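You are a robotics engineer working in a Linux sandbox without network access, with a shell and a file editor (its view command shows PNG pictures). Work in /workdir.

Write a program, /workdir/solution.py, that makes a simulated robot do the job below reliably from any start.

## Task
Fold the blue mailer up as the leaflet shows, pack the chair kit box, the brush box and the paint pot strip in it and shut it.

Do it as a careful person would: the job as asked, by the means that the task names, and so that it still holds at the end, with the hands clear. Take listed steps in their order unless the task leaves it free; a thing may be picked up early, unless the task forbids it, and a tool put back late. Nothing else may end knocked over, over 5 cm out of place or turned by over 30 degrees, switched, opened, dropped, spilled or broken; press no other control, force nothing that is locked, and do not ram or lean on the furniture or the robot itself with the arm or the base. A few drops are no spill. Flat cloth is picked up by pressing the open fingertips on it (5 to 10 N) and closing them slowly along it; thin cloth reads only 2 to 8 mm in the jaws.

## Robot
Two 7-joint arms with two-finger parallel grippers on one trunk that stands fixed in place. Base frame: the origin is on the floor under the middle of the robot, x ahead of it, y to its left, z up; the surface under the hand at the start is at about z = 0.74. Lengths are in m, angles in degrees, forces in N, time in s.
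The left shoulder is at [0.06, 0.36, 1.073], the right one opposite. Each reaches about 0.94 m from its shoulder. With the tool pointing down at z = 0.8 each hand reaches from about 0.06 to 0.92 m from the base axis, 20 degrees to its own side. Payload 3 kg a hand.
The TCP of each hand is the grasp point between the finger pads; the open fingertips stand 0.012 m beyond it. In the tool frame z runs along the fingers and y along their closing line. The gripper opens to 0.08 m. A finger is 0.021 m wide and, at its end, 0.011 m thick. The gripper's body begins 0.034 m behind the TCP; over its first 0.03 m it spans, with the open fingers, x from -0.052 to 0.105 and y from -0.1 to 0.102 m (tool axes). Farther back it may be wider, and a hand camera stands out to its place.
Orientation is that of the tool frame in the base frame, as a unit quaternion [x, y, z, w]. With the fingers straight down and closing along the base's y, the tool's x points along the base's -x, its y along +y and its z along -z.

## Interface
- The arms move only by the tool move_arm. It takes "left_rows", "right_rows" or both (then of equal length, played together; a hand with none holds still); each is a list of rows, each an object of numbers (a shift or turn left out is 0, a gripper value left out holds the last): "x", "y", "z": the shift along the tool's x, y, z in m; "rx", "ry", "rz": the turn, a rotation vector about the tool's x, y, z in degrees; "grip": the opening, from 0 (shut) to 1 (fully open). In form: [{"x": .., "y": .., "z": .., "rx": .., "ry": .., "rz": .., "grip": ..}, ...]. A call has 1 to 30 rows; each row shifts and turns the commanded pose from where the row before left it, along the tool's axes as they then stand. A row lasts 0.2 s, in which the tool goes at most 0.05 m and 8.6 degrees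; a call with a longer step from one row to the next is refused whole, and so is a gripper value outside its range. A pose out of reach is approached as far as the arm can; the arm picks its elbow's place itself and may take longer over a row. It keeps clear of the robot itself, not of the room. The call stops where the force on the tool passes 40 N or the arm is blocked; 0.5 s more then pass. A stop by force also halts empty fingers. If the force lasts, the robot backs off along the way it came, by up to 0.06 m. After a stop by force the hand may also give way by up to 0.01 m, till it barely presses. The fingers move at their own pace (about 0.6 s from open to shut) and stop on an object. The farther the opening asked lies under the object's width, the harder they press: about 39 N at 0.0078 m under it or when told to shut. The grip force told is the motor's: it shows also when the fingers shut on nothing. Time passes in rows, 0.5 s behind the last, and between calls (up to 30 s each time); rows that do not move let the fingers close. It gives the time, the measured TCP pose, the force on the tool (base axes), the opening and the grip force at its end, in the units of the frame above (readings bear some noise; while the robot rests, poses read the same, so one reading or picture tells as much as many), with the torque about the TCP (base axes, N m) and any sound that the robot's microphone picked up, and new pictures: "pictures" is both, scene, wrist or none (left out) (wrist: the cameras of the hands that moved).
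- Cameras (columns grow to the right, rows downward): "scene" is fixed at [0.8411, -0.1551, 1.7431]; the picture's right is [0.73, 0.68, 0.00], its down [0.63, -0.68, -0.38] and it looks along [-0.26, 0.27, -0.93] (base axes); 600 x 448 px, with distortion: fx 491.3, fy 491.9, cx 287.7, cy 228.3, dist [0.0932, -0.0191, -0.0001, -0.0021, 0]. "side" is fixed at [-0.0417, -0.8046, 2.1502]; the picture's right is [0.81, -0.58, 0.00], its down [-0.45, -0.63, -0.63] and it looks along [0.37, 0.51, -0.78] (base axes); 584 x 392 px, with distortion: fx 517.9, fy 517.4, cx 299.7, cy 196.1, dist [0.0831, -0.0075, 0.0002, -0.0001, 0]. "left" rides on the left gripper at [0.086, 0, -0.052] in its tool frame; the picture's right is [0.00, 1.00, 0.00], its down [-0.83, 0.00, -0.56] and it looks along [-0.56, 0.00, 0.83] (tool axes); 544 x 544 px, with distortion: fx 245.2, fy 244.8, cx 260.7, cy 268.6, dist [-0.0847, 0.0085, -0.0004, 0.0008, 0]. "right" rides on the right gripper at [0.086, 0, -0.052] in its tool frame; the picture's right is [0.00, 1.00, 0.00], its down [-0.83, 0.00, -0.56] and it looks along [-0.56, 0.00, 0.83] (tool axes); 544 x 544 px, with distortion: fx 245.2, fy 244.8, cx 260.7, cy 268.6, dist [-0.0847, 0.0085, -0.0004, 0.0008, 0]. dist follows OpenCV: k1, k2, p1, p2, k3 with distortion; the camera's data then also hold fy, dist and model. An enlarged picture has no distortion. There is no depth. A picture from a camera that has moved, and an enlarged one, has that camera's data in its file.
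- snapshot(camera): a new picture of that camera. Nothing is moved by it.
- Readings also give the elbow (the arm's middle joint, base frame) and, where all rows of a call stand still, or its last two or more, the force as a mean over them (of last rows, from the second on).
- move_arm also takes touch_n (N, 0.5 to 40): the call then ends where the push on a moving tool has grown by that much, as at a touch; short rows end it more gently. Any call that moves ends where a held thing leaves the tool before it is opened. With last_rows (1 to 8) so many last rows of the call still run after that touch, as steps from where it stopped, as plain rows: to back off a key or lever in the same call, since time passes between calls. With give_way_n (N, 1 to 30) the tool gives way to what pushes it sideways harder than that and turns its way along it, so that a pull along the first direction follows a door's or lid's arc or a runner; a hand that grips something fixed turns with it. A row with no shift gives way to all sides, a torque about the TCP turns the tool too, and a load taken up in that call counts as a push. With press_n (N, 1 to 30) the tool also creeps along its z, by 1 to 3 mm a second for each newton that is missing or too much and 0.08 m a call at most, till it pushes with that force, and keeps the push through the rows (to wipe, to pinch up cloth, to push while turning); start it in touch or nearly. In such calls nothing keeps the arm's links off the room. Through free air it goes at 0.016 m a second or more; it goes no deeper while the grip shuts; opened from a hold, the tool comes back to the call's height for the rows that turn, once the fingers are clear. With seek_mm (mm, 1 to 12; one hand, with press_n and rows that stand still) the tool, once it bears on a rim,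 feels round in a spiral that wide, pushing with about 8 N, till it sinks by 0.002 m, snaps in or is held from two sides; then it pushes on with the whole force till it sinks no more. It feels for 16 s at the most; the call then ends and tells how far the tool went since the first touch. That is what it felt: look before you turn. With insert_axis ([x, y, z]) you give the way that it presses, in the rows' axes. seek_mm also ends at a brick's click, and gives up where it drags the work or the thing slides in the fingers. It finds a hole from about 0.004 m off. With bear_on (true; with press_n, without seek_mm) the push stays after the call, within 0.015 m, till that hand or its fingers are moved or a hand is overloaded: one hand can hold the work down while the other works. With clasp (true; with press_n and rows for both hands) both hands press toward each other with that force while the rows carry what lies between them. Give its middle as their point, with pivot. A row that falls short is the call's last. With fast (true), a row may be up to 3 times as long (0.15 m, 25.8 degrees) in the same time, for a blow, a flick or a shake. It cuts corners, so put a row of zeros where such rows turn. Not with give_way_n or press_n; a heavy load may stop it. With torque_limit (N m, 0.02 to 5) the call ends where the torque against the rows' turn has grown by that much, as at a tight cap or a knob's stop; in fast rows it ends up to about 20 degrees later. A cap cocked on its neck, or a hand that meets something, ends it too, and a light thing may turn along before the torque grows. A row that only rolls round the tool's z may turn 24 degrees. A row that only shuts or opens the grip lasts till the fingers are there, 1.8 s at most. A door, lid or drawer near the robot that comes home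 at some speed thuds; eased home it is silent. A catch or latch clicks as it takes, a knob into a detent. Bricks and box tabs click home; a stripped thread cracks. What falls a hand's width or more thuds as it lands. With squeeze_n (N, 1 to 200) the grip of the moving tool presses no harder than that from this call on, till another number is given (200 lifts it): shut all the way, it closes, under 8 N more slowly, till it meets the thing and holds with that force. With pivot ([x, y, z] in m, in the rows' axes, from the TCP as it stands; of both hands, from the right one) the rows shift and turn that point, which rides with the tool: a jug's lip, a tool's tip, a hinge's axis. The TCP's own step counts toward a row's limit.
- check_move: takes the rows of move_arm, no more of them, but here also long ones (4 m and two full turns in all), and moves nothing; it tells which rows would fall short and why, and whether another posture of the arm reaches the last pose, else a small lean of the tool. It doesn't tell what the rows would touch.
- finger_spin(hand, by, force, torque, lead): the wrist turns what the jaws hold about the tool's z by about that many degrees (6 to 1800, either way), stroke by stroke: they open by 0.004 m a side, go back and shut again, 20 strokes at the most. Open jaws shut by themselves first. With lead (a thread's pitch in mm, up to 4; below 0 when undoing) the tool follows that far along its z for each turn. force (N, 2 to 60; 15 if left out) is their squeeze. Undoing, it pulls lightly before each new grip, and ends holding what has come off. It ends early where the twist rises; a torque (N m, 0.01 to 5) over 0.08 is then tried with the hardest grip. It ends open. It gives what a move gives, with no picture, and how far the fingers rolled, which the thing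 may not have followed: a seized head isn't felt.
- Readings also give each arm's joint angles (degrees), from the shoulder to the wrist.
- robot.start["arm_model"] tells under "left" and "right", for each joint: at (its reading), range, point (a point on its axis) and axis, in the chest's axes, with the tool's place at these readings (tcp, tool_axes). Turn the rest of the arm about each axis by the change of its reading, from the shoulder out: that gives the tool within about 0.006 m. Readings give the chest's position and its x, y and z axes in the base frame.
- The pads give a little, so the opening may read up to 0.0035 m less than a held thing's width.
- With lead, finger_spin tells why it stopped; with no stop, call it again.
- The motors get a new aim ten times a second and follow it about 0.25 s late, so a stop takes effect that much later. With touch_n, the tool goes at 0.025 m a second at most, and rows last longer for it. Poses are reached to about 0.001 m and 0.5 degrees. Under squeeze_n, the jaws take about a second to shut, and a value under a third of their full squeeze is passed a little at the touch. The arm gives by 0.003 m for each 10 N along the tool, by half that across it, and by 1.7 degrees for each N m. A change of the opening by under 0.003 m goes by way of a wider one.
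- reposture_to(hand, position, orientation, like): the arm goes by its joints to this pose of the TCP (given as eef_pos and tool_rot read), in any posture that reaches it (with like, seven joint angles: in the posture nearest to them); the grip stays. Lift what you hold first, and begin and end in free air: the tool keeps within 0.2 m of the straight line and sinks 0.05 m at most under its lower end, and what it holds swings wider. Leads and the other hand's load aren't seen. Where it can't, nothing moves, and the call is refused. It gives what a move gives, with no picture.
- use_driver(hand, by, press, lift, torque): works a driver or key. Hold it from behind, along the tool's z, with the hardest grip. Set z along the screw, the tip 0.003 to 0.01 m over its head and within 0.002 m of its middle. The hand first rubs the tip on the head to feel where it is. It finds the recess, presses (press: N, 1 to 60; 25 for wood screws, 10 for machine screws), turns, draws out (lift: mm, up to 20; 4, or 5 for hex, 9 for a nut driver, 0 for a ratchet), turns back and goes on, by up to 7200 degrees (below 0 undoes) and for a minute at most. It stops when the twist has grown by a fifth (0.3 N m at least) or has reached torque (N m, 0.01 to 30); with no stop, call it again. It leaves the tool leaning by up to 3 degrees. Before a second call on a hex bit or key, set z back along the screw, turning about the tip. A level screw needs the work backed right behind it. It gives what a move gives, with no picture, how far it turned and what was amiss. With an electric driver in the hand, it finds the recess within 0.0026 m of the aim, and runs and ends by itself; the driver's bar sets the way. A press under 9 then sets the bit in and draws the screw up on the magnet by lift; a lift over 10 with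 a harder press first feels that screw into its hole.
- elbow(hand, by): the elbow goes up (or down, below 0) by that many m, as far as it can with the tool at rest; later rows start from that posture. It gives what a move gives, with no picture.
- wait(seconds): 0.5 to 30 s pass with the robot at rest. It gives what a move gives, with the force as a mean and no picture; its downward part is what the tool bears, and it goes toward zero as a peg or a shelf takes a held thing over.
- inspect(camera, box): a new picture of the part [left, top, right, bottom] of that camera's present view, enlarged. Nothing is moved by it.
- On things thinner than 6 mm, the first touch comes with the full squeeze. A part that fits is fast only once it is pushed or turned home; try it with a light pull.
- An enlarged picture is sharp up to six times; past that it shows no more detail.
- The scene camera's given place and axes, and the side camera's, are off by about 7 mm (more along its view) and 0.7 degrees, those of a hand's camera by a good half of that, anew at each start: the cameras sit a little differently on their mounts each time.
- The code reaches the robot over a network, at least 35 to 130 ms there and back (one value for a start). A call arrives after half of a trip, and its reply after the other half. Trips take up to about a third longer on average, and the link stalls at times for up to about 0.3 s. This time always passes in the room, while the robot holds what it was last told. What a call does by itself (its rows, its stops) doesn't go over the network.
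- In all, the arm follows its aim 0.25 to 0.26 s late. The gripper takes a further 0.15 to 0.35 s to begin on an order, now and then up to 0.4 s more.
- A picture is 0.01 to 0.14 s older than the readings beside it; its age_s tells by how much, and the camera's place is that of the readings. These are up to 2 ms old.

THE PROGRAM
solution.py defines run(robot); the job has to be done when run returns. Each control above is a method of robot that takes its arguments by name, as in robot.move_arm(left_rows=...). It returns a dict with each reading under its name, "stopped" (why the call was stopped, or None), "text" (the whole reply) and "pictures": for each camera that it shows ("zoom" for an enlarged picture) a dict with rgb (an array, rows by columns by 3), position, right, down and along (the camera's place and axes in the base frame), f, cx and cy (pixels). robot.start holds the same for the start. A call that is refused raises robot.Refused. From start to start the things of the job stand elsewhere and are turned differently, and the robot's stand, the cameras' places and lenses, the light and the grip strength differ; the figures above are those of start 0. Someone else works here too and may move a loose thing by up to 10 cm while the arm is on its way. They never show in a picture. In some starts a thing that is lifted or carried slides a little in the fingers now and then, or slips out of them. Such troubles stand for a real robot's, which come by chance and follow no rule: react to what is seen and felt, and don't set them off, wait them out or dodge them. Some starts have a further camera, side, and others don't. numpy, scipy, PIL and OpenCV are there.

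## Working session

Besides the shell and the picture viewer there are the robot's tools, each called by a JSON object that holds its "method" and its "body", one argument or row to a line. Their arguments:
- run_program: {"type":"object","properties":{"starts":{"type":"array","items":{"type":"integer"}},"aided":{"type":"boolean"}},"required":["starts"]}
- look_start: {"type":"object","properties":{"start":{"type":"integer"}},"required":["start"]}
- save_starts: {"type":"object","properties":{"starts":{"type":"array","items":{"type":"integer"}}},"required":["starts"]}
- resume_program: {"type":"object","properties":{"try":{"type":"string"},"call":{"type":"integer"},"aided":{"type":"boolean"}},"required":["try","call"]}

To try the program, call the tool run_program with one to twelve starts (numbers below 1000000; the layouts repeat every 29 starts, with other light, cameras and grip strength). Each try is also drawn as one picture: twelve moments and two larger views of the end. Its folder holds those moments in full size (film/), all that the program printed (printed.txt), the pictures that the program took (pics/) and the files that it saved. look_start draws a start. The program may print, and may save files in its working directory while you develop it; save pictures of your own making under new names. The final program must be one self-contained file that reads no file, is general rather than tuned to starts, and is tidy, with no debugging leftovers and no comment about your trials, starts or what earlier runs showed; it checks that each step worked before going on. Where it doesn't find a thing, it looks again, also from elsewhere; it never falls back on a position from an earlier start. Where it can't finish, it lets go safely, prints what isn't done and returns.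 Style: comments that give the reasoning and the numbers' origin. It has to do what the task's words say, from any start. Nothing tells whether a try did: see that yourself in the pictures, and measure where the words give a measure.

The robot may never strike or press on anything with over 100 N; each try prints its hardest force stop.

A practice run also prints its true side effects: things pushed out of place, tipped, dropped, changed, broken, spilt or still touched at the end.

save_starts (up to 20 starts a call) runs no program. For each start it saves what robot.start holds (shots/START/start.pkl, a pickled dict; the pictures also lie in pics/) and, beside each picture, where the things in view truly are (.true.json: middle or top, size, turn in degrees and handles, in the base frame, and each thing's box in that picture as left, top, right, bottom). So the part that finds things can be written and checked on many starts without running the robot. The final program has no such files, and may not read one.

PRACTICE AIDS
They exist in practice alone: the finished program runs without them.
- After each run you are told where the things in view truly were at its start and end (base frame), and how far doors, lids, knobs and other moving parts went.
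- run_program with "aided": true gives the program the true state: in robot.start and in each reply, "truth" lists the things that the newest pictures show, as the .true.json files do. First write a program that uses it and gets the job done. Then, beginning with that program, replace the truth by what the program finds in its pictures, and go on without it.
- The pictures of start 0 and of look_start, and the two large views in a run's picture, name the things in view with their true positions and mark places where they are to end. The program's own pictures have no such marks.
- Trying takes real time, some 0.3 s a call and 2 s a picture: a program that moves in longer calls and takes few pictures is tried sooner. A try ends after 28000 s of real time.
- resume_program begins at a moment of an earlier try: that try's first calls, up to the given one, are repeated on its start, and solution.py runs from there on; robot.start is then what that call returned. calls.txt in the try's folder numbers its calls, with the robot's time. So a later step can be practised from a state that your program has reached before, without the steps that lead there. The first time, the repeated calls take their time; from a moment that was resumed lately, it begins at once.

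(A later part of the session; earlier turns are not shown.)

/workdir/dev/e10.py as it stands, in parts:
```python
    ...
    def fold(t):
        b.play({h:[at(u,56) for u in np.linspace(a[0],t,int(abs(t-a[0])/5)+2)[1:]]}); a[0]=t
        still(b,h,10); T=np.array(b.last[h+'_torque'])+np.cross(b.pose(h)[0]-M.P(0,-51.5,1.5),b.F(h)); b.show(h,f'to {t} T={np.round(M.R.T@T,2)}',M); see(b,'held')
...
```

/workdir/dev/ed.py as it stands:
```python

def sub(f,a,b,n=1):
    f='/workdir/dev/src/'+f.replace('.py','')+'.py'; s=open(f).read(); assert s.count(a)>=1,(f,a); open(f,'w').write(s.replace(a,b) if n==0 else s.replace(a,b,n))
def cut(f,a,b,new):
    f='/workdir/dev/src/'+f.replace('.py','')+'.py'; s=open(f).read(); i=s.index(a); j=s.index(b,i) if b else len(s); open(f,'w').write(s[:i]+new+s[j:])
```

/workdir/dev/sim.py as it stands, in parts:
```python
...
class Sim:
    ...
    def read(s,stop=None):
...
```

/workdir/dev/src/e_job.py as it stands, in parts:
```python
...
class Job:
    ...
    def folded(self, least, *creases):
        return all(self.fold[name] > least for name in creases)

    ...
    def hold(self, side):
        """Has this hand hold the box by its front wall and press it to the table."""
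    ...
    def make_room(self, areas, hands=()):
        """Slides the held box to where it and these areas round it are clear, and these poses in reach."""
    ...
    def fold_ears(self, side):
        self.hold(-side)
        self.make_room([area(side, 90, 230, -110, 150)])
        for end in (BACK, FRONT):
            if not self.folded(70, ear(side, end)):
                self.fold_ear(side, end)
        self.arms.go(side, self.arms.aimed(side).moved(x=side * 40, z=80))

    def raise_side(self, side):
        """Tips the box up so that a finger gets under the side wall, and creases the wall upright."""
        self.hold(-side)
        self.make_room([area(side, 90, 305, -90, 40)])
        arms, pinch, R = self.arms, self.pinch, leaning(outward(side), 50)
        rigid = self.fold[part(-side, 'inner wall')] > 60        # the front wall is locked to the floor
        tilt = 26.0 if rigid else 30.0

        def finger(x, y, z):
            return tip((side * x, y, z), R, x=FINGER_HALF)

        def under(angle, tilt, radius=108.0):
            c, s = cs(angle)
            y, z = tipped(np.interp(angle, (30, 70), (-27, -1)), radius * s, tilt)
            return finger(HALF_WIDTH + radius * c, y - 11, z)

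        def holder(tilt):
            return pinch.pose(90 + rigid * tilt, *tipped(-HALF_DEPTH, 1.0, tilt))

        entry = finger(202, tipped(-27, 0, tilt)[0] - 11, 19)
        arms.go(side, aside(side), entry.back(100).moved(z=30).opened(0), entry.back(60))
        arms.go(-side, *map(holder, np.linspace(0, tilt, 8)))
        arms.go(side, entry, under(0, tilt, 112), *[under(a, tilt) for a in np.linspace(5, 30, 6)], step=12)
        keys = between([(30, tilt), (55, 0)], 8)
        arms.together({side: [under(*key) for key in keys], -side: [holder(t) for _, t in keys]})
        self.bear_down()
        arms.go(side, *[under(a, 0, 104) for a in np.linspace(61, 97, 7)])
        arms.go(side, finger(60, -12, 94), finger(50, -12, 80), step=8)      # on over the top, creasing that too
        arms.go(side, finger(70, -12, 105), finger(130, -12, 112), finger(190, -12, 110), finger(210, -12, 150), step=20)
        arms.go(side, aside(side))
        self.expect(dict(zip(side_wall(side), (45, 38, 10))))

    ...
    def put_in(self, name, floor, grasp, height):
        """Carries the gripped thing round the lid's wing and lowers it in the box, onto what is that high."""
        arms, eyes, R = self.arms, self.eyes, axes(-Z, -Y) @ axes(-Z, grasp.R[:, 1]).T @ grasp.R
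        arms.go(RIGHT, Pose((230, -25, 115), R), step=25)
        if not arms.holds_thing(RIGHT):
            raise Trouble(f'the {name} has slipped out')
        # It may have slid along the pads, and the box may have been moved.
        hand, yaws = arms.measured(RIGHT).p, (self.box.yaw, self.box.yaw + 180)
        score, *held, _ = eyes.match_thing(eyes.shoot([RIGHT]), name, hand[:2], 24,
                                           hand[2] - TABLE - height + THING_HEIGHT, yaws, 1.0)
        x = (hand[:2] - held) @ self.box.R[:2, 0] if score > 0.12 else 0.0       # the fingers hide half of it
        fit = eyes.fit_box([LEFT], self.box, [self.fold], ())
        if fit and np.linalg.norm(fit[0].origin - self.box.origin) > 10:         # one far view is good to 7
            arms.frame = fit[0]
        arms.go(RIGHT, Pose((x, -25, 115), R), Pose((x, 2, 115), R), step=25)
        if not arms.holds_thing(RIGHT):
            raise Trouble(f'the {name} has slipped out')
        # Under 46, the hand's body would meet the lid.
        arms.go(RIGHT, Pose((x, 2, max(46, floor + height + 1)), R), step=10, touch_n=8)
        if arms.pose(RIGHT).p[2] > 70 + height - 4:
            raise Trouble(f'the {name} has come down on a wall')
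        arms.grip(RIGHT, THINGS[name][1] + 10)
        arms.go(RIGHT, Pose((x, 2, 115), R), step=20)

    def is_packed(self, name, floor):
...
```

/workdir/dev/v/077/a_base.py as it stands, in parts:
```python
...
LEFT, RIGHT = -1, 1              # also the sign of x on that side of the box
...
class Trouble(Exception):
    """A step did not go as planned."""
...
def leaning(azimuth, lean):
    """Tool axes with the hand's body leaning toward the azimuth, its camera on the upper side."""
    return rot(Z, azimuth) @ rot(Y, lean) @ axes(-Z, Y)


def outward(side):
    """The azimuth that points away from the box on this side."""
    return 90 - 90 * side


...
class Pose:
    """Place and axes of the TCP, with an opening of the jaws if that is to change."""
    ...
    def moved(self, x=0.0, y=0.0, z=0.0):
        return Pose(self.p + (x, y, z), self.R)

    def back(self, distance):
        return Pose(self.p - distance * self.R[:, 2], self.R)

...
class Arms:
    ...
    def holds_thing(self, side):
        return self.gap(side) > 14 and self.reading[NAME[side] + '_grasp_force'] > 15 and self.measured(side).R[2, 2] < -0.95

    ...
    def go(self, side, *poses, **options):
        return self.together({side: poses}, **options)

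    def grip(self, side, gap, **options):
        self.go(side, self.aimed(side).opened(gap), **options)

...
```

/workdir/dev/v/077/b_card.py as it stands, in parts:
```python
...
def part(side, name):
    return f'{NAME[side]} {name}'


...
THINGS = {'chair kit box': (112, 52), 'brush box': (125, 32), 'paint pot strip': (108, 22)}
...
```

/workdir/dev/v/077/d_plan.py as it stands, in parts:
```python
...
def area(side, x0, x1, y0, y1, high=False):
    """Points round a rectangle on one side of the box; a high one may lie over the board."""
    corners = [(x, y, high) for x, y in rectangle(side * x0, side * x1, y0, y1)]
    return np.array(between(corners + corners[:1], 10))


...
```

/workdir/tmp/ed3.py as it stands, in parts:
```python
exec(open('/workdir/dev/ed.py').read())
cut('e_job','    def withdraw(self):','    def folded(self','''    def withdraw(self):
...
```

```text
truly, at the end (base frame, m): blue mailer middle [0.486, 0.16, 0.741], turned -84.0 degrees; chair kit box middle [0.488, 0.168, 0.751], turned 96.0 degrees; blue mailer inside top [0.49, 0.161, 0.743], turned -84.0 degrees; brush box middle [0.489, 0.162, 0.767], turned 96.0 degrees; paint pot strip middle [0.489, 0.162, 0.783], turned 96.0 degrees; blue mailer right wall top middle [0.495, 0.076, 0.808], turned to 94.3 degrees (shut 90.0, open 0.0); blue mailer left wall top middle [0.476, 0.245, 0.809], turned to 88.8 degrees (shut 90.0, open 0.0); blue mailer right lid wing middle [0.502, 0.086, 0.783], turned to 93.4 degrees (shut 90.0, open 0.0); blue mailer left lid wing middle [0.485, 0.236, 0.783], turned to 93.6 degrees (shut 90.0, open 0.0); blue mailer right outer wall middle [0.496, 0.072, 0.775], turned to 89.6 degrees (shut 90.0, open 0.0); blue mailer right front ear middle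 [0.466, 0.072, 0.774], turned to 89.4 degrees (shut 90.0, open 0.0); blue mailer right inner wall middle [0.495, 0.079, 0.775], turned to 85.1 degrees (shut 90.0, open 0.0); blue mailer left outer wall middle [0.476, 0.248, 0.775], turned to 89.6 degrees (shut 90.0, open 0.0); blue mailer left inner wall middle [0.477, 0.241, 0.776], turned to 90.5 degrees (shut 90.0, open 0.0); blue mailer left front ear middle [0.446, 0.242, 0.774], turned to 89.4 degrees (shut 90.0, open 0.0); blue mailer lid middle [0.492, 0.161, 0.807], turned to 95.4 degrees (shut 90.0, open 0.0)
truly, parts that move: blue mailer left outer wall turns from 90 (shut) to 0 (open) degrees: -0 at the start, -0.1 to 90.4 on the way, 89.6 at the end; blue mailer left front ear turns from 90 (shut) to 0 (open) degrees: -0 at the start, -23.9 to 90 on the way, 89.4 at the end; blue mailer left wall top turns from 90 (shut) to 0 (open) degrees: -0 at the start, -13.7 to 90.7 on the way, 88.8 at the end; blue mailer front wall turns from 90 (shut) to 0 (open) degrees: 0 at the start, -15.1 to 148 on the way, 87.8 at the end; blue mailer left back ear turns from 90 (shut) to 0 (open) degrees: 0 at the start, -0.6 to 90 on the way, 89.4 at the end; blue mailer back wall turns from 90 (shut) to 0 (open) degrees: -0 at the start, -0 to 134.7 on the way, 85.8 at the end; blue mailer left inner wall turns from 90 (shut) to 0 (open) degrees: -0 at the start, -28.5 to 110 on the way, 90.5 at the end; blue mailer left lid wing turns from 90 (shut) to 0 (open) degrees: 0 at the start, -1.6 to 172 on the way, 93.6 at the end

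start 47: the program ran to its end; ended at 738 s after 380 calls; force stops 0; side effects: none; picture: runs/077_start47/film.png
truly, at the start (base frame, m): blue mailer middle [0.619, 0.184, 0.741], turned -20.0 degrees; chair kit box middle [0.764, -0.122, 0.76], turned 92.0 degrees; blue mailer inside top [0.62, 0.188, 0.743], turned -20.0 degrees; brush box middle [0.679, -0.125, 0.76], turned 92.0 degrees; paint pot strip middle [0.604, -0.128, 0.76], turned 92.0 degrees; blue mailer left outer wall middle [0.504, 0.226, 0.741], turned to -0.0 degrees (shut 90.0, open 0.0); blue mailer left wall top middle [0.469, 0.238, 0.741], turned to -0.0 degrees (shut 90.0, open 0.0); blue mailer left front ear middle [0.489, 0.142, 0.741], turned to -0.0 degrees (shut 90.0, open 0.0); blue mailer left inner wall middle [0.435, 0.25, 0.741], turned to -0.0 degrees (shut 90.0, open 0.0); blue mailer left back ear middle [0.546, 0.299, 0.741], turned to 0.0 degrees (shut 90.0, open 0.0); blue mailer front wall middle [0.59, 0.104, 0.741], turned to 0.0 degrees (shut 90.0, open 0.0); blue mailer back wall middle [0.648, 0.264, 0.741], turned to -0.0 degrees (shut 90.0, open 0.0); blue mailer left lid wing middle [0.58, 0.376, 0.741], turned to 0.0 degrees (shut 90.0, open 0.0); blue mailer lid middle [0.676, 0.342, 0.741], turned to -0.0 degrees (shut 90.0, open 0.0); packing board middle [0.679, -0.125, 0.746], turned 92.0 degrees; blue mailer right front ear middle [0.691, 0.069, 0.741], turned to -0.0 degrees (shut 90.0, open 0.0)
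truly, at the end (base frame, m): blue mailer middle [0.546, 0.136, 0.741], turned -89.0 degrees; chair kit box middle [0.551, 0.136, 0.751], turned 91.0 degrees; blue mailer inside top [0.55, 0.137, 0.743], turned -89.0 degrees; brush box middle [0.55, 0.136, 0.767], turned 91.0 degrees; paint pot strip middle [0.55, 0.136, 0.783], turned 91.0 degrees; blue mailer left wall top middle [0.545, 0.222, 0.809], turned to 87.3 degrees (shut 90.0, open 0.0); blue mailer right wall top middle [0.547, 0.051, 0.808], turned to 93.7 degrees (shut 90.0, open 0.0); blue mailer right lid wing middle [0.554, 0.061, 0.783], turned to 92.7 degrees (shut 90.0, open 0.0); blue mailer left lid wing middle [0.553, 0.212, 0.783], turned to 93.4 degrees (shut 90.0, open 0.0); blue mailer right front ear middle [0.515, 0.051, 0.776], turned to 89.4 degrees (shut 90.0, open 0.0); blue mailer right outer wall middle [0.547, 0.048, 0.775], turned to 89.6 degrees (shut 90.0, open 0.0); blue mailer left front ear middle [0.513, 0.221, 0.776], turned to 89.4 degrees (shut 90.0, open 0.0); blue mailer left outer wall middle [0.545, 0.225, 0.775], turned to 89.5 degrees (shut 90.0, open 0.0); blue mailer left inner wall middle [0.545, 0.218, 0.776], turned to 92.1 degrees (shut 90.0, open 0.0); blue mailer right inner wall middle [0.547, 0.055, 0.775], turned to 85.7 degrees (shut 90.0, open 0.0); blue mailer lid middle [0.552, 0.137, 0.807], turned to 95.2 degrees (shut 90.0, open 0.0)
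truly, parts that move: blue mailer left outer wall turns from 90 (shut) to 0 (open) degrees: -0 at the start, -0.1 to 90.5 on the way, 89.5 at the end; blue mailer left wall top turns from 90 (shut) to 0 (open) degrees: -0 at the start, -0 to 89.2 on the way, 87.3 at the end; blue mailer left front ear turns from 90 (shut) to 0 (open) degrees: -0 at the start, -22.6 to 91.2 on the way, 89.4 at the end; blue mailer left inner wall turns from 90 (shut) to 0 (open) degrees: -0 at the start, -0 to 115 on the way, 92.1 at the end; blue mailer left back ear turns from 90 (shut) to 0 (open) degrees: 0 at the start, -1.4 to 91.2 on the way, 89.4 at the end; blue mailer front wall turns from 90 (shut) to 0 (open) degrees: 0 at the start, -13.9 to 147.6 on the way, 84.7 at the end; blue mailer back wall turns from 90 (shut) to 0 (open) degrees: -0 at the start, -0 to 136.1 on the way, 86.1 at the end; blue mailer left lid wing turns from 90 (shut) to 0 (open) degrees: 0 at the start, -8.1 to 172 on the way, 93.4 at the end

start 48: the program ran to its end; ended at 738 s after 373 calls; force stops 0; side effects: none; picture: runs/077_start48/film.png
truly, at the start (base frame, m): blue mailer middle [0.53, 0.23, 0.741], turned -94.0 degrees; chair kit box middle [0.688, -0.258, 0.76], turned -8.0 degrees; blue mailer inside top [0.534, 0.23, 0.743], turned -94.0 degrees; brush box middle [0.7, -0.174, 0.76], turned -8.0 degrees; paint pot strip middle [0.71, -0.099, 0.76], turned -8.0 degrees; blue mailer back wall middle [0.615, 0.225, 0.741], turned to -0.0 degrees (shut 90.0, open 0.0); blue mailer left outer wall middle [0.538, 0.352, 0.741], turned to -0.0 degrees (shut 90.0, open 0.0); blue mailer front wall middle [0.446, 0.235, 0.741], turned to 0.0 degrees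 (shut 90.0, open 0.0); blue mailer left back ear middle [0.62, 0.332, 0.741], turned to 0.0 degrees (shut 90.0, open 0.0); blue mailer left front ear middle [0.454, 0.343, 0.741], turned to -0.0 degrees (shut 90.0, open 0.0); blue mailer left wall top middle [0.54, 0.389, 0.741], turned to -0.0 degrees (shut 90.0, open 0.0); packing board middle [0.7, -0.174, 0.746], turned -8.0 degrees; blue mailer right outer wall middle [0.523, 0.108, 0.741], turned to -0.0 degrees (shut 90.0, open 0.0); blue mailer right back ear middle [0.607, 0.117, 0.741], turned to 0.0 degrees (shut 90.0, open 0.0); blue mailer lid middle [0.698, 0.22, 0.741], turned to -0.0 degrees (shut 90.0, open 0.0); blue mailer left inner wall middle [0.542, 0.424, 0.741], turned to -0.0 degrees (shut 90.0, open 0.0)
truly, at the end (base frame, m): blue mailer middle [0.536, 0.13, 0.741], turned -83.0 degrees; chair kit box middle [0.539, 0.131, 0.751], turned 98.0 degrees; blue mailer inside top [0.54, 0.13, 0.743], turned -83.0 degrees; brush box middle [0.538, 0.13, 0.767], turned 97.0 degrees; paint pot strip middle [0.538, 0.13, 0.783], turned 97.0 degrees; blue mailer left wall top middle [0.525, 0.215, 0.809], turned to 88.1 degrees (shut 90.0, open 0.0); blue mailer right wall top middle [0.546, 0.045, 0.808], turned to 92.9 degrees (shut 90.0, open 0.0); blue mailer left lid wing middle [0.535, 0.206, 0.783], turned to 93.8 degrees (shut 90.0, open 0.0); blue mailer right lid wing middle [0.553, 0.056, 0.783], turned to 92.9 degrees (shut 90.0, open 0.0); blue mailer left front ear middle [0.493, 0.211, 0.776], turned to 89.4 degrees (shut 90.0, open 0.0); blue mailer right front ear middle [0.514, 0.042, 0.776], turned to 89.4 degrees (shut 90.0, open 0.0); blue mailer left outer wall middle [0.525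, 0.218, 0.775], turned to 89.5 degrees (shut 90.0, open 0.0); blue mailer right outer wall middle [0.547, 0.042, 0.775], turned to 89.5 degrees (shut 90.0, open 0.0); blue mailer left inner wall middle [0.526, 0.211, 0.776], turned to 91.3 degrees (shut 90.0, open 0.0); blue mailer right inner wall middle [0.546, 0.049, 0.776], turned to 86.4 degrees (shut 90.0, open 0.0); blue mailer lid middle [0.543, 0.131, 0.808], turned to 95.5 degrees (shut 90.0, open 0.0)
truly, parts that move: blue mailer back wall turns from 90 (shut) to 0 (open) degrees: -0 at the start, -0 to 136.3 on the way, 84.8 at the end; blue mailer left outer wall turns from 90 (shut) to 0 (open) degrees: -0 at the start, -0.1 to 90.4 on the way, 89.5 at the end; blue mailer front wall turns from 90 (shut) to 0 (open) degrees: 0 at the start, -16 to 147.5 on the way, 84.4 at the end; blue mailer left back ear turns from 90 (shut) to 0 (open) degrees: 0 at the start, -1.4 to 90.8 on the way, 89.4 at the end; blue mailer left front ear turns from 90 (shut) to 0 (open) degrees: -0 at the start, -22.6 to 90.8 on the way, 89.4 at the end; blue mailer left wall top turns from 90 (shut) to 0 (open) degrees: -0 at the start, -0 to 90.5 on the way, 88.1 at the end; blue mailer right outer wall turns from 90 (shut) to 0 (open) degrees: -0 at the start, -0.1 to 90.4 on the way, 89.5 at the end; blue mailer right back ear turns from 90 (shut) to 0 (open) degrees: 0 at the start, -1.4 to 90.9 on the way, 89.7 at the end

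start 49: the program ran to its end; ended at 726 s after 361 calls; force stops 0; side effects: none; picture: runs/077_start49/film.png
truly, at the start (base frame, m): blue mailer middle [0.672, 0.232, 0.741], turned 160.0 degrees; chair kit box middle [0.669, -0.138, 0.76], turned -92.0 degrees; blue mailer inside top [0.671, 0.228, 0.743], turned 160.0 degrees; brush box middle [0.754, -0.141, 0.76], turned -92.0 degrees; paint pot strip middle [0.829, -0.144, 0.76], turned -92.0 degrees; packing board middle [0.754, -0.141, 0.746], turned -92.0 degrees; blue mailer tuck flap middle [0.587, -0.001, 0.741], turned to -0.0 degrees (shut 90.0, open 0.0); blue mailer right outer wall middle [0.558, 0.274, 0.741], turned to -0.0 degrees (shut 90.0, open 0.0); blue mailer left lid wing middle [0.71, 0.039, 0.741], turned to 0.0 degrees (shut 90.0, open 0.0); blue mailer right front ear middle [0.6, 0.347, 0.741], turned to -0.0 degrees (shut 90.0, open 0.0); blue mailer right wall top middle [0.523, 0.286, 0.741], turned to -0.0 degrees (shut 90.0, open 0.0); blue mailer right inner wall middle [0.489, 0.299, 0.741], turned to -0.0 degrees (shut 90.0, open 0.0); blue mailer lid middle [0.614, 0.074, 0.741], turned to -0.0 degrees (shut 90.0, open 0.0); blue mailer right back ear middle [0.542, 0.19, 0.741], turned to 0.0 degrees (shut 90.0, open 0.0); blue mailer front wall middle [0.701, 0.311, 0.741], turned to 0.0 degrees (shut 90.0, open 0.0); blue mailer back wall middle [0.643, 0.152, 0.741], turned to -0.0 degrees (shut 90.0, open 0.0)
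truly, at the end (base frame, m): blue mailer middle [0.536, 0.131, 0.741], turned -87.0 degrees; chair kit box middle [0.54, 0.132, 0.751], turned -87.0 degrees; blue mailer inside top [0.54, 0.131, 0.743], turned -87.0 degrees; brush box middle [0.54, 0.131, 0.767], turned -87.0 degrees; paint pot strip middle [0.54, 0.129, 0.783], turned -87.0 degrees; blue mailer left wall top middle [0.531, 0.216, 0.809], turned to 86.4 degrees (shut 90.0, open 0.0); blue mailer right wall top middle [0.54, 0.046, 0.808], turned to 93.7 degrees (shut 90.0, open 0.0); blue mailer left lid wing middle [0.539, 0.207, 0.783], turned to 94.0 degrees (shut 90.0, open 0.0); blue mailer right lid wing middle [0.546, 0.056, 0.783], turned to 92.7 degrees (shut 90.0, open 0.0); blue mailer left front ear middle [0.5, 0.214, 0.776], turned to 89.4 degrees (shut 90.0, open 0.0); blue mailer left outer wall middle [0.531, 0.22, 0.775], turned to 89.5 degrees (shut 90.0, open 0.0); blue mailer left inner wall middle [0.532, 0.212, 0.776], turned to 93.0 degrees (shut 90.0, open 0.0); blue mailer right front ear middle [0.508, 0.044, 0.776], turned to 89.4 degrees (shut 90.0, open 0.0); blue mailer right outer wall middle [0.54, 0.043, 0.775], turned to 89.6 degrees (shut 90.0, open 0.0); blue mailer right inner wall middle [0.54, 0.05, 0.775], turned to 85.7 degrees (shut 90.0, open 0.0); blue mailer lid middle [0.542, 0.131, 0.808], turned to 94.6 degrees (shut 90.0, open 0.0)
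truly, parts that move: blue mailer tuck flap turns from 90 (shut) to 0 (open) degrees: -0 at the start, -21.6 to 111.7 on the way, 84.2 at the end; blue mailer right outer wall turns from 90 (shut) to 0 (open) degrees: -0 at the start, -0 to 90.4 on the way, 89.6 at the end; blue mailer left lid wing turns from 90 (shut) to 0 (open) degrees: 0 at the start, -2.1 to 172 on the way, 94 at the end; blue mailer right front ear turns from 90 (shut) to 0 (open) degrees: -0 at the start, -22.1 to 90.8 on the way, 89.4 at the end; blue mailer right wall top turns from 90 (shut) to 0 (open) degrees: -0 at the start, -0 to 93.7 on the way, 93.7 at the end; blue mailer right inner wall turns from 90 (shut) to 0 (open) degrees: -0 at the start, -0 to 112.4 on the way, 85.7 at the end; blue mailer lid turns from 90 (shut) to 0 (open) degrees: -0 at the start, -116.4 to 94.6 on the way, 94.6 at the end; blue mailer right back ear turns from 90 (shut) to 0 (open) degrees: 0 at the start, -0.1 to 91 on the way, 89.4 at the end

start 50: the program ran to its end; ended at 720 s after 361 calls; force stops 0; side effects: none; picture: runs/077_start50/film.png
truly, at the start (base frame, m): blue mailer middle [0.45, 0.166, 0.741], turned -84.0 degrees; chair kit box middle [0.561, -0.149, 0.76], turned 173.0 degrees; blue mailer inside top [0.454, 0.167, 0.743], turned -84.0 degrees; brush box middle [0.551, -0.233, 0.76], turned 173.0 degrees; paint pot strip middle [0.542, -0.308, 0.76], turned 173.0 degrees; blue mailer back wall middle [0.535, 0.175, 0.741], turned to -0.0 degrees (shut 90.0, open 0.0); blue mailer lid middle [0.617, 0.184, 0.741], turned to -0.0 degrees (shut 90.0, open 0.0); blue mailer left back ear middle [0.522, 0.282, 0.741], turned to 0.0 degrees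 (shut 90.0, open 0.0); blue mailer left lid wing middle [0.606, 0.285, 0.741], turned to 0.0 degrees (shut 90.0, open 0.0); blue mailer tuck flap middle [0.697, 0.193, 0.741], turned to -0.0 degrees (shut 90.0, open 0.0); blue mailer left outer wall middle [0.437, 0.288, 0.741], turned to -0.0 degrees (shut 90.0, open 0.0); packing board middle [0.551, -0.233, 0.746], turned 173.0 degrees; blue mailer right lid wing middle [0.628, 0.083, 0.741], turned to 0.0 degrees (shut 90.0, open 0.0); blue mailer right back ear middle [0.544, 0.068, 0.741], turned to 0.0 degrees (shut 90.0, open 0.0); blue mailer left wall top middle [0.433, 0.324, 0.741], turned to -0.0 degrees (shut 90.0, open 0.0); blue mailer left inner wall middle [0.429, 0.36, 0.741], turned to -0.0 degrees (shut 90.0, open 0.0)
truly, at the end (base frame, m): blue mailer middle [0.527, 0.102, 0.741], turned -90.0 degrees; chair kit box middle [0.532, 0.103, 0.751], turned -90.0 degrees; blue mailer inside top [0.531, 0.102, 0.743], turned -90.0 degrees; brush box middle [0.53, 0.102, 0.767], turned -90.0 degrees; paint pot strip middle [0.53, 0.102, 0.783], turned -90.0 degrees; blue mailer left wall top middle [0.528, 0.187, 0.809], turned to 86.9 degrees (shut 90.0, open 0.0); blue mailer right wall top middle [0.527, 0.017, 0.809], turned to 90.4 degrees (shut 90.0, open 0.0); blue mailer left lid wing middle [0.534, 0.178, 0.783], turned to 93.8 degrees (shut 90.0, open 0.0); blue mailer right lid wing middle [0.534, 0.027, 0.783], turned to 93.1 degrees (shut 90.0, open 0.0); blue mailer left front ear middle [0.495, 0.187, 0.776], turned to 89.4 degrees (shut 90.0, open 0.0); blue mailer left outer wall middle [0.528, 0.191, 0.775], turned to 89.5 degrees (shut 90.0, open 0.0); blue mailer right front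 ear middle [0.495, 0.017, 0.776], turned to 89.4 degrees (shut 90.0, open 0.0); blue mailer left inner wall middle [0.528, 0.184, 0.776], turned to 92.4 degrees (shut 90.0, open 0.0); blue mailer right outer wall middle [0.527, 0.014, 0.775], turned to 89.5 degrees (shut 90.0, open 0.0); blue mailer right inner wall middle [0.527, 0.021, 0.776], turned to 89.0 degrees (shut 90.0, open 0.0); blue mailer lid middle [0.533, 0.102, 0.808], turned to 94.5 degrees (shut 90.0, open 0.0)
truly, parts that move: blue mailer back wall turns from 90 (shut) to 0 (open) degrees: -0 at the start, -0 to 134.9 on the way, 86.1 at the end; blue mailer lid turns from 90 (shut) to 0 (open) degrees: -0 at the start, -117.6 to 94.5 on the way, 94.5 at the end; blue mailer left back ear turns from 90 (shut) to 0 (open) degrees: 0 at the start, -0.6 to 91.1 on the way, 89.4 at the end; blue mailer left lid wing turns from 90 (shut) to 0 (open) degrees: 0 at the start, -1.5 to 172 on the way, 93.8 at the end; blue mailer tuck flap turns from 90 (shut) to 0 (open) degrees: -0 at the start, -23.4 to 109.2 on the way, 84.1 at the end; blue mailer left outer wall turns from 90 (shut) to 0 (open) degrees: -0 at the start, -0.2 to 90.5 on the way, 89.5 at the end; blue mailer right lid wing turns from 90 (shut) to 0 (open) degrees: 0 at the start, -0.6 to 172 on the way, 93.1 at the end; blue mailer right back ear turns from 90 (shut) to 0 (open) degrees: 0 at the start, -0.8 to 94.8 on the way, 89.9 at the end

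start 51: the program ran to its end; ended at 671 s after 347 calls; force stops 3, the hardest at 47 N; side effects: none; picture: runs/077_start51/film.png
truly, at the start (base frame, m): blue mailer middle [0.531, 0.167, 0.741], turned -99.0 degrees; chair kit box middle [0.527, -0.209, 0.76], turned -109.0 degrees; blue mailer inside top [0.535, 0.166, 0.743], turned -99.0 degrees; brush box middle [0.608, -0.236, 0.76], turned -109.0 degrees; paint pot strip middle [0.679, -0.26, 0.76], turned -109.0 degrees; packing board middle [0.608, -0.236, 0.746], turned -109.0 degrees; blue mailer back wall middle [0.615, 0.153, 0.741], turned to -0.0 degrees (shut 90.0, open 0.0); blue mailer left back ear middle [0.631, 0.259, 0.741], turned to 0.0 degrees (shut 90.0, open 0.0); blue mailer left outer wall middle [0.551, 0.287, 0.741], turned to -0.0 degrees (shut 90.0, open 0.0); blue mailer left wall top middle [0.557, 0.324, 0.741], turned to -0.0 degrees (shut 90.0, open 0.0); blue mailer lid middle [0.697, 0.139, 0.741], turned to -0.0 degrees (shut 90.0, open 0.0); blue mailer front wall middle [0.447, 0.181, 0.741], turned to 0.0 degrees (shut 90.0, open 0.0); blue mailer left lid wing middle [0.713, 0.24, 0.741], turned to 0.0 degrees (shut 90.0, open 0.0); blue mailer left front ear middle [0.466, 0.287, 0.741], turned to -0.0 degrees (shut 90.0, open 0.0); blue mailer right back ear middle [0.596, 0.047, 0.741], turned to 0.0 degrees (shut 90.0, open 0.0); blue mailer right inner wall middle [0.499, -0.025, 0.741], turned to -0.0 degrees (shut 90.0, open 0.0)
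truly, at the end (base frame, m): blue mailer middle [0.712, -0.107, 0.741], turned 174.0 degrees; chair kit box middle [0.712, -0.114, 0.751], turned 175.0 degrees; blue mailer inside top [0.711, -0.111, 0.743], turned 174.0 degrees; brush box middle [0.573, -0.221, 0.76], turned -142.0 degrees; paint pot strip middle [0.679, -0.26, 0.76], turned -108.0 degrees; blue mailer right front ear middle [0.631, -0.065, 0.777], turned to 89.5 degrees (shut 90.0, open 0.0); blue mailer right wall top middle [0.627, -0.099, 0.81], turned to 70.5 degrees (shut 90.0, open 0.0); blue mailer right outer wall middle [0.624, -0.098, 0.775], turned to 89.8 degrees (shut 90.0, open 0.0); blue mailer right inner wall middle [0.631, -0.099, 0.778], turned to 108.6 degrees (shut 90.0, open 0.0); blue mailer front wall middle [0.718, -0.051, 0.774], turned to 80.8 degrees (shut 90.0, open 0.0); blue mailer right back ear middle [0.624, -0.133, 0.777], turned to 89.6 degrees (shut 90.0, open 0.0); blue mailer right lid wing middle [0.602, -0.205, 0.828], turned to 24.8 degrees (shut 90.0, open 0.0); blue mailer back wall middle [0.706, -0.164, 0.775], turned to 80.6 degrees (shut 90.0, open 0.0); blue mailer left front ear middle [0.8, -0.082, 0.777], turned to 89.5 degrees (shut 90.0, open 0.0); blue mailer left wall top middle [0.796, -0.116, 0.81], turned to 71.7 degrees (shut 90.0, open 0.0); blue mailer left inner wall middle [0.793, -0.116, 0.778], turned to 107.4 degrees (shut 90.0, open 0.0)
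truly, parts that move: blue mailer back wall turns from 90 (shut) to 0 (open) degrees: -0 at the start, -0 to 136.3 on the way, 80.6 at the end; blue mailer left back ear turns from 90 (shut) to 0 (open) degrees: 0 at the start, -1.4 to 90.4 on the way, 89.6 at the end; blue mailer left outer wall turns from 90 (shut) to 0 (open) degrees: -0 at the start, -0.1 to 90.3 on the way, 89.8 at the end; blue mailer left wall top turns from 90 (shut) to 0 (open) degrees: -0 at the start, -0 to 92.8 on the way, 71.7 at the end; blue mailer lid turns from 90 (shut) to 0 (open) degrees: -0 at the start, -120.8 to 0.4 on the way, -68.6 at the end; blue mailer front wall turns from 90 (shut) to 0 (open) degrees: 0 at the start, -15.7 to 147.5 on the way, 80.8 at the end; blue mailer left lid wing turns from 90 (shut) to 0 (open) degrees: 0 at the start, -4.3 to 172 on the way, 93.3 at the end; blue mailer left front ear turns from 90 (shut) to 0 (open) degrees: -0 at the start, -22.7 to 89.9 on the way, 89.5 at the end

start 52: the program ran to its end; ended at 728 s after 363 calls; force stops 0; side effects: none; picture: runs/077_start52/film.png
truly, at the start (base frame, m): blue mailer middle [0.553, 0.151, 0.741], turned -60.0 degrees; chair kit box middle [0.599, -0.173, 0.76], turned -77.0 degrees; blue mailer inside top [0.557, 0.153, 0.743], turned -60.0 degrees; brush box middle [0.682, -0.154, 0.76], turned -77.0 degrees; paint pot strip middle [0.756, -0.138, 0.76], turned -77.0 degrees; blue mailer left front ear middle [0.427, 0.202, 0.741], turned to -0.0 degrees (shut 90.0, open 0.0); blue mailer front wall middle [0.48, 0.108, 0.741], turned to 0.0 degrees (shut 90.0, open 0.0); blue mailer left outer wall middle [0.492, 0.256, 0.741], turned to -0.0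 degrees (shut 90.0, open 0.0); blue mailer left wall top middle [0.474, 0.288, 0.741], turned to -0.0 degrees (shut 90.0, open 0.0); blue mailer left back ear middle [0.572, 0.286, 0.741], turned to 0.0 degrees (shut 90.0, open 0.0); blue mailer back wall middle [0.627, 0.193, 0.741], turned to -0.0 degrees (shut 90.0, open 0.0); packing board middle [0.682, -0.154, 0.746], turned -77.0 degrees; blue mailer left inner wall middle [0.456, 0.319, 0.741], turned to -0.0 degrees (shut 90.0, open 0.0); blue mailer right front ear middle [0.535, 0.016, 0.741], turned to -0.0 degrees (shut 90.0, open 0.0); blue mailer right outer wall middle [0.614, 0.045, 0.741], turned to -0.0 degrees (shut 90.0, open 0.0); blue mailer right back ear middle [0.679, 0.099, 0.741], turned to 0.0 degrees (shut 90.0, open 0.0)
truly, at the end (base frame, m): blue mailer middle [0.533, 0.136, 0.741], turned -87.0 degrees; chair kit box middle [0.538, 0.137, 0.751], turned -87.0 degrees; blue mailer inside top [0.537, 0.136, 0.743], turned -87.0 degrees; brush box middle [0.537, 0.137, 0.767], turned -88.0 degrees; paint pot strip middle [0.537, 0.136, 0.783], turned -87.0 degrees; blue mailer left wall top middle [0.529, 0.221, 0.809], turned to 88.7 degrees (shut 90.0, open 0.0); blue mailer right wall top middle [0.537, 0.05, 0.809], turned to 88.0 degrees (shut 90.0, open 0.0); blue mailer left lid wing middle [0.536, 0.211, 0.783], turned to 93.9 degrees (shut 90.0, open 0.0); blue mailer right lid wing middle [0.543, 0.06, 0.783], turned to 92.7 degrees (shut 90.0, open 0.0); blue mailer left front ear middle [0.496, 0.219, 0.776], turned to 89.4 degrees (shut 90.0, open 0.0); blue mailer left outer wall middle [0.529, 0.224, 0.775], turned to 89.5 degrees (shut 90.0, open 0.0); blue mailer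 right front ear middle [0.505, 0.049, 0.776], turned to 89.4 degrees (shut 90.0, open 0.0); blue mailer left inner wall middle [0.529, 0.217, 0.776], turned to 90.7 degrees (shut 90.0, open 0.0); blue mailer right outer wall middle [0.537, 0.047, 0.775], turned to 89.5 degrees (shut 90.0, open 0.0); blue mailer right inner wall middle [0.537, 0.054, 0.776], turned to 91.3 degrees (shut 90.0, open 0.0); blue mailer lid middle [0.538, 0.136, 0.807], turned to 94.3 degrees (shut 90.0, open 0.0)
truly, parts that move: blue mailer left front ear turns from 90 (shut) to 0 (open) degrees: -0 at the start, -23.5 to 90.6 on the way, 89.4 at the end; blue mailer front wall turns from 90 (shut) to 0 (open) degrees: 0 at the start, -13.8 to 147.9 on the way, 83.3 at the end; blue mailer left outer wall turns from 90 (shut) to 0 (open) degrees: -0 at the start, -0.1 to 90.4 on the way, 89.5 at the end; blue mailer left wall top turns from 90 (shut) to 0 (open) degrees: -0 at the start, -14 to 90.3 on the way, 88.7 at the end; blue mailer left back ear turns from 90 (shut) to 0 (open) degrees: 0 at the start, -1.5 to 91.1 on the way, 89.4 at the end; blue mailer back wall turns from 90 (shut) to 0 (open) degrees: -0 at the start, -0 to 136.6 on the way, 86.8 at the end; blue mailer left inner wall turns from 90 (shut) to 0 (open) degrees: -0 at the start, -16.4 to 111.5 on the way, 90.7 at the end; blue mailer right front ear turns from 90 (shut) to 0 (open) degrees: -0 at the start, -23.5 to 93.6 on the way, 89.4 at the end
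```

```bash
cd /workdir; dev/sm 077 NOTHING 170 | tr '\n' ' ' | sed 's/== 077_/\n/g' | cut -c1-700; grep -n -A200 "get_ready_to_pack\|THING search" runs/077_start51/log.txt | grep -v "^[0-9]*-LOOK" | sed -E 's/ q\[[^]]*\]//g' | cut -c1-150 | sed -n '1,50p'
```

```text
start32 
start42 
start43   !! SAID Packing: the chair kit box lay too near to another thing. 
start44   !! FIT 1s 562 124 -90.2 err [ 6.4 -2.7 -0.2] FW=90(90) BW=87(83) L=-67 TF=44 LLW=93   !! heard: thud | stopped in row 6 (right hand): the held thing left the tool; the commanded pose is now the measured one   !! SAID Packing: the paint pot strip has slipped out. 
start45 
start46 
start47 
start48   !! SAID Packing: the chair kit box lay too near to another thing. 
start49 
start50   !! FIT 2s 527 104 -90.2 err [-0.7  2.5 -0.2] FW=88 BW=86 L=94(79) TF=88 
start51   !! stopped in row 2 (right hand): the force on the tool passed its limit at 45 N   !! SAID Packing: stopped in row 2 (right hand): the force on the tool passed its limit at 45 N.   !! SAID Packing: a finger came down on something.   !! stopped in row 2 (right hand): the force on the tool passed its limit at 47 N   !! SAID Packing: stopped in row 2 (right hand): the force on the tool passed its limit at 47 N.   !! stopped in row 2 (right hand): the force on the tool passed its limit at 40 N   !! SAID Packing: stopped in row 2 (right hand): the force on the tool passed its limit at 40 N.   !! SAID Stopped, as 5 tries to pack the chair kit box have failed.  Not done: packing the three
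start52 
275:THING search chair kit box 0.51 err [1.  0.3] 2 z-6 inbox [318.5  -1.9  20. ] -19 tilt 0
276-#266 close_in R[316.6,-2.2,124.7] F[0,1,0] g79.6
278-THING close_in chair kit box 0.88 err [-0.9 -0.3] 0 z0 inbox [318.5  -1.9  20. ] -19 tilt 0
279-THING close_in brush box 0.86 err [ 0.3 -0.9] 0 z0 inbox [345.6  79.   20. ] -19 tilt 0
280-THING close_in paint pot strip 0.20 inbox [369.6 150.   20. ] -19 tilt 0 NONE
281-#268 close_in R[318.4,-2.4,77.5] F[0,-1,1] g79.6
283-THING close_in chair kit box 0.88 err [-0. -0.] 0 z0 inbox [318.5  -1.9  20. ] -19 tilt 0
284-THING close_in brush box 0.66 err [-1.9 -0.7] 0 z0 inbox [345.6  79.   20. ] -19 tilt 0
285-THING close_in paint pot strip 0.18 inbox [369.6 150.   20. ] -19 tilt 0 NONE
286-#270 pick R[318.9,-1.6,53.3] F[-1,0,0] g70.1
287-#271 pick R[319.7,-0.6,30.5] F[0,-1,0] g70.1
288-#272 pick R[319.7,-0.7,30.4] F[-1,0,0] g49.8
289-#273 pick R[319.7,-2.7,112.9] F[1,0,-1] g49.8
290-#274 put_in R[226.9,-22.4,113.6] F[0,0,0] g49.8
293-FIT 0s 529 107 -90.4 err [ 0.4 -4.3 -0.4] FW=83(90) BW=83(84) L=-64(-64) TF=43
294-#277 put_in R[2.0,1.7,114.9] F[0,0,0] g49.8
295-#278 put_in R[-0.0,2.0,45.5] F[0,-1,-1] g49.8
296-#279 put_in R[0.1,2.2,45.3] F[0,-1,2] g61.6
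297-#280 put_in R[0.5,2.7,113.1] F[0,0,-1] g61.2
298-#281 is_packed R[0.8,-18.8,200.3] F[0,0,-3] g75.0
300-THING is_packed chair kit box 0.46 err [-19.   38.2] 88 z-156 inbox [ -0.5 -16.6 167. ] 1 tilt 0
301-#283 search R[363.0,52.0,225.1] F[-1,0,0] g75.4
303:THING search chair kit box 0.47 err [52.1 54.2] -1 z-178 inbox [367.5  51.  192. ] -59 tilt 7
304-#285 close_in R[295.4,68.6,122.7] F[0,-1,-1] g75.7
306-THING close_in chair kit box 0.50 err [-8.7 -3.1] -90 z-69 inbox [297.5  71.1  89. ] -60 tilt 1
307-THING close_in brush box 0.19 inbox [345.6  79.   20. ] -19 tilt 0 NONE
308-THING close_in paint pot strip 0.19 inbox [369.6 150.   20. ] -19 tilt 0 NONE
309-#287 close_in R[305.0,77.7,75.5] F[0,0,-1] g76.0
311-THING close_in chair kit box 0.48 err [ 6.2 -7.2] 1 z-22 inbox [302.6  79.1  42. ] 30 tilt 0
312-THING close_in brush box 0.18 inbox [345.6  79.   20. ] -19 tilt 0 NONE
313-THING close_in paint pot strip 0.41 err [0.6 1.3] -2 z0 inbox [369.6 150.   20. ] -19 tilt 0
314-#289 close_in R[295.2,82.4,77.9] F[-1,-1,-2] g76.1
316-THING close_in chair kit box 0.47 err [6.9 7.5] -1 z-24 inbox [292.6  84.1  44. ] 32 tilt 1
317-THING close_in brush box 0.18 inbox [345.6  79.   20. ] -19 tilt 0 NONE
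318-THING close_in paint pot strip 0.42 err [0.6 1.3] -2 z0 inbox [369.6 150.   20. ] -19 tilt 0
319-#291 close_in R[291.6,74.1,77.6] F[0,1,-1] g76.4
321-THING close_in chair kit box 0.47 err [ 7.4 -7. ] 0 z-24 inbox [288.6  76.1  44. ] 32 tilt 0
322-THING close_in brush box 0.17 inbox [345.6  79.   20. ] -19 tilt 0 NONE
323-THING close_in paint pot strip 0.44 err [0.6 1.3] -1 z0 inbox [369.6 150.   20. ] -19 tilt 0
324-#293 close_in R[278.8,76.9,78.8] F[1,1,-2] g76.5
326-THING close_in chair kit box 0.50 err [ 7.3 -7.1] 1 z-25 inbox [275.6  79.1  45. ] 32 tilt 0
327-THING close_in brush box 0.18 inbox [345.6  79.   20. ] -19 tilt 0 NONE
328-THING close_in paint pot strip 0.44 err [0.9 0.4] -2 z0 inbox [369.6 150.   20. ] -19 tilt 0
329-#295 pick R[268.1,84.5,67.0] F[1,0,6] g60.4
330-  !! stopped in row 2 (right hand): the force on the tool passed its limit at 45 N (the readings are from after the stop); the commanded pose is n
331-  !! SAID Packing: stopped in row 2 (right hand): the force on the tool passed its limit at 45 N (the readings are from after the stop); the comma
332-#296 withdraw L[-244.1,-35.4,309.9] F[0,0,0] g80.1
333-#297 withdraw R[268.4,84.0,67.7] F[1,0,4] g68.5
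334-#298 withdraw R[268.2,81.3,198.7] F[1,0,0] g69.8
335-#299 is_packed R[-0.0,-18.3,200.4] F[0,1,1] g79.5
```

View /workdir/runs/077_start51/film.png

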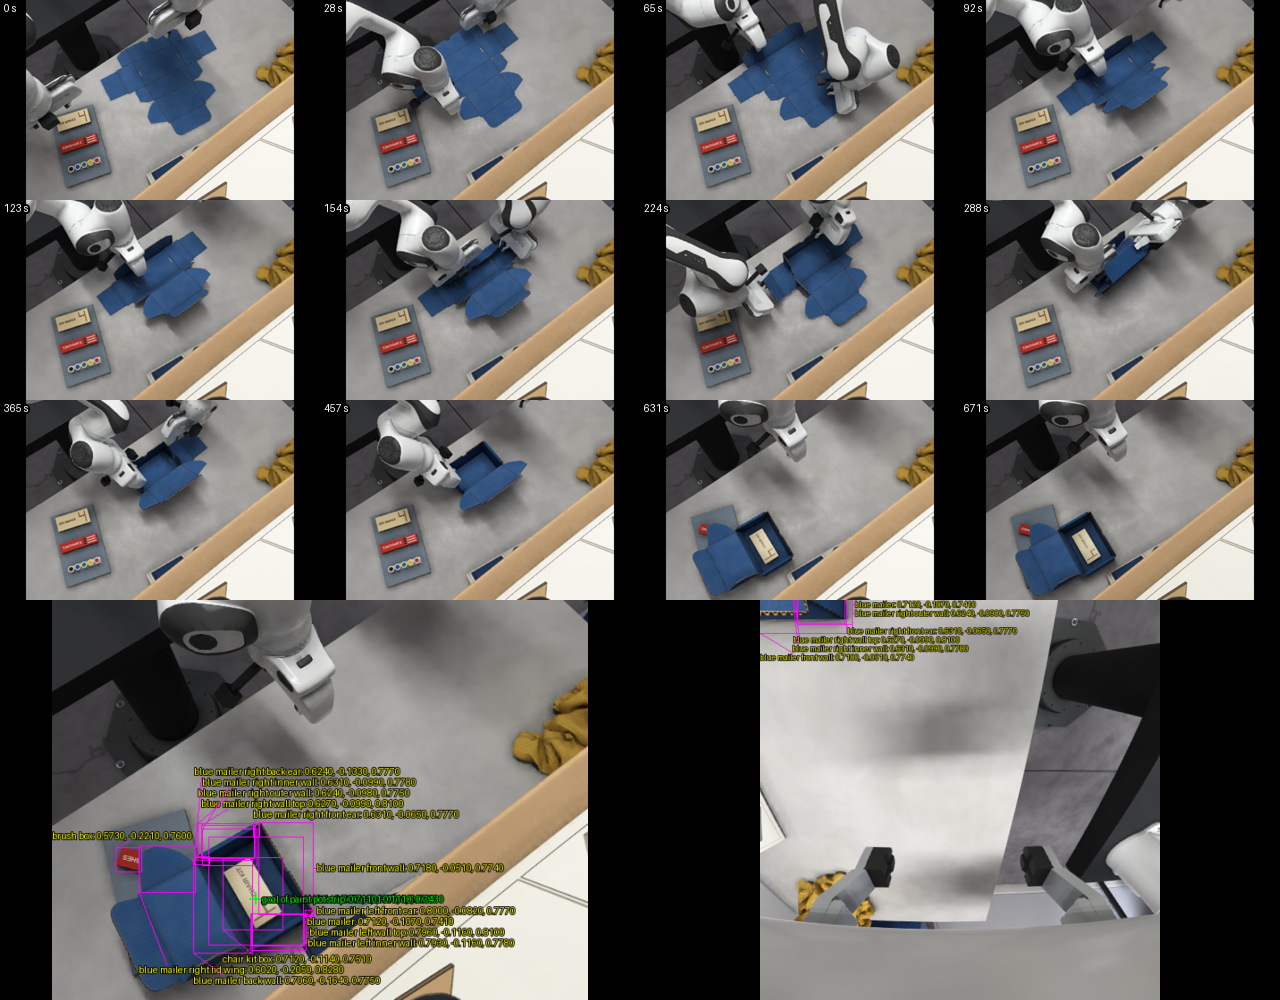

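```bash
cd /workdir; grep -h -A3 -E "put_in R\[[^]]*,4[4-7]\.[0-9]\] F.* g(49|50)" runs/07[567]_*/log.txt | grep -E "g(5[5-9]|6|7|8)" | sed -E 's/ q\[.*//; s/#[0-9]+ //; s/put_in //; s/is_packed //; s/R\[[^]]*,([0-9]+)\.[0-9]\]/\1/' | paste - - - | sort | uniq -c | sort -rn | awk '{$1="";print}' | tr '\n' ';' | cut -c1-1800; echo; grep -E "THING (put_in|is_packed) chair|THING is_packed brush" runs/077_start46/log.txt; sed -n '/slipped out/,$p' runs/077_start44/log.txt | grep THING | cut -c1-120 | head -5
python3 - <<'E'
exec(open('/workdir/dev/ed.py').read())
f='e_job.py'
sub(f,"""        arms.grip(RIGHT, THINGS[name][1] + 10)
        arms.go(RIGHT, Pose((x, 2, 115), R), step=20)
""","""        gap = THINGS[name][1] + 6
        arms.grip(RIGHT, gap)
        if gap > 44:             # so far open, the fingers' backs would wedge between the walls and lift the box
            arms.grip(RIGHT, 44)
        arms.go(RIGHT, Pose((x, 2, 115), R), step=20)
        if arms.holds_thing(RIGHT):
            raise Trouble(f'the {name} has stayed in the jaws')
""")
sub(f,"""        arms.go(side, entry, under(0, tilt, 112), *[under(a, tilt) for a in np.linspace(5, 30, 6)], step=12)
""","""        arms.go(side, entry.back(36).moved(z=-12 * rigid), entry,        # dipping under the wall's end
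                under(0, tilt, 112), *[under(a, tilt) for a in np.linspace(5, 30, 6)], step=12)
""")
sub(f,"area(side, 90, 305, -90, 40)","area(side, 90, 305 + 25 * rigid, -90, 40)")
sub(f,"""        self.hold(-side)
        self.make_room([area(side, 90, 305 + 25 * rigid, -90, 40)])
        arms, pinch, R = self.arms, self.pinch, leaning(outward(side), 50)
        rigid = self.fold[part(-side, 'inner wall')] > 60        # the front wall is locked to the floor
""","""        rigid = self.folded(60, part(-side, 'inner wall'))       # the front wall is locked to the floor
        self.hold(-side)
        self.make_room([area(side, 90, 305 + 25 * rigid, -90, 40)])
        arms, pinch, R = self.arms, self.pinch, leaning(outward(side), 50)
""")
E
```

```text
 47 F[0,0,0] g62.3 114 F[0,-1,1] g62.4 199 F[0,1,-2] g80.1; 47 F[0,0,0] g61.4 116 F[-1,1,0] g61.4 200 F[-1,0,0] g79.8; 47 F[-1,0,1] g61.6 115 F[0,0,-1] g61.6 199 F[0,0,-1] g80.1; 46 F[1,0,0] g61.4 116 F[0,0,0] g61.4 199 F[0,0,-1] g79.9; 46 F[0,1,1] g61.2 115 F[0,-1,0] g61.2 199 F[0,0,0] g79.9; 46 F[0,0,2] g61.9 115 F[0,0,0] g61.9 199 F[-1,0,-1] g79.8; 46 F[0,0,2] g61.9 114 F[0,1,-1] g61.9 199 F[1,0,0] g80.1; 46 F[0,0,1] g62.0 114 F[0,0,-1] g62.6 198 F[0,1,-1] g80.0; 46 F[0,0,1] g62.0 113 F[0,-1,0] g62.0 198 F[1,1,0] g80.1; 46 F[0,0,0] g63.4 115 F[0,0,1] g62.1 200 F[0,0,0] g79.8; 46 F[0,0,0] g62.5 114 F[0,0,-1] g62.5 199 F[0,1,0] g80.1; 46 F[0,0,0] g61.9 115 F[0,-1,0] g61.9 199 F[0,0,0] g79.7; 46 F[0,0,0] g61.5 114 F[0,0,0] g61.5 199 F[1,-1,-1] g79.6; 46 F[0,-2,0] g61.7 115 F[1,0,0] g61.7 197 F[0,1,-1] g80.0; 46 F[0,-1,1] g61.9 115 F[0,0,0] g61.9 200 F[0,0,0] g80.2; 46 F[0,-1,0] g62.1 114 F[0,1,-1] g62.1 200 F[0,0,0] g80.1; 46 F[-1,0,1] g62.0 114 F[0,0,1] g62.0 199 F[0,1,0] g79.8; 46 F[-1,-1,1] g61.8 115 F[1,0,0] g61.8 199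 F[1,1,-1] g79.9; 46 F[-1,-1,0] g61.5 114 F[0,1,-2] g61.5 200 F[1,1,0] g79.6; 45 F[1,0,1] g62.0 115 F[0,0,0] g62.0 199 F[0,1,0] g79.7; 45 F[1,0,1] g61.9 115 F[0,1,0] g61.9 198 F[0,0,0] g79.7; 45 F[1,0,1] g61.8 114 F[0,0,-1] g61.8 199 F[1,0,0] g80.0; 45 F[0,0,0] g62.3 114 F[1,-1,0] g62.3 199 F[0,0,0] g79.9; 45 F[0,-1,2] g61.6 113 F[0,0,-1] g61.2 200 F[0,0,-3] g75.0; 45 F[-1,1,1] g61.9 113 F[0,0,0] g61.9 199 F[1,-1,0] g80.0; 45 F[-1,0,0] g64.7 114 F[1,1,0] g62.4 200 F[0,1,0] g79.7; 44 F[0,0,1] g61.7 114 F[0,0,0] g61.7 199 F[0,1,0] g79.6; 44 F[0,-2,1] g62.2 114 F[1,0,0] g62.2 200 F[0,0,-2] g79.9;

THING is_packed chair kit box 0.89 err [ 0.9 -1.2] 0 z0 inbox [-6.9  1.6 11. ] -180 tilt 0
THING is_packed brush box 0.72 err [ 2.  -0.2] -1 z0 inbox [-0.8  2.  27. ] -180 tilt 0
THING is_packed paint pot strip 0.18 inbox [227.  -24.2   8. ] 1 tilt 0 NONE
THING search paint pot strip 0.75 err [5.  0.9] 0 z6 inbox [227.  -24.2   8. ] 1 tilt 0
THING close_in paint pot strip 0.79 err [ 1. -1.] 0 z0 inbox [227.  -24.2   8. ] 1 tilt 0
THING close_in paint pot strip 0.74 err [ 1. -1.] 0 z0 inbox [227.  -24.2   8. ] 1 tilt 0
THING is_packed paint pot strip 0.60 err [ 1.  -0.1] 1 z0 inbox [ 1.   2.1 43. ] -0 tilt 0
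```

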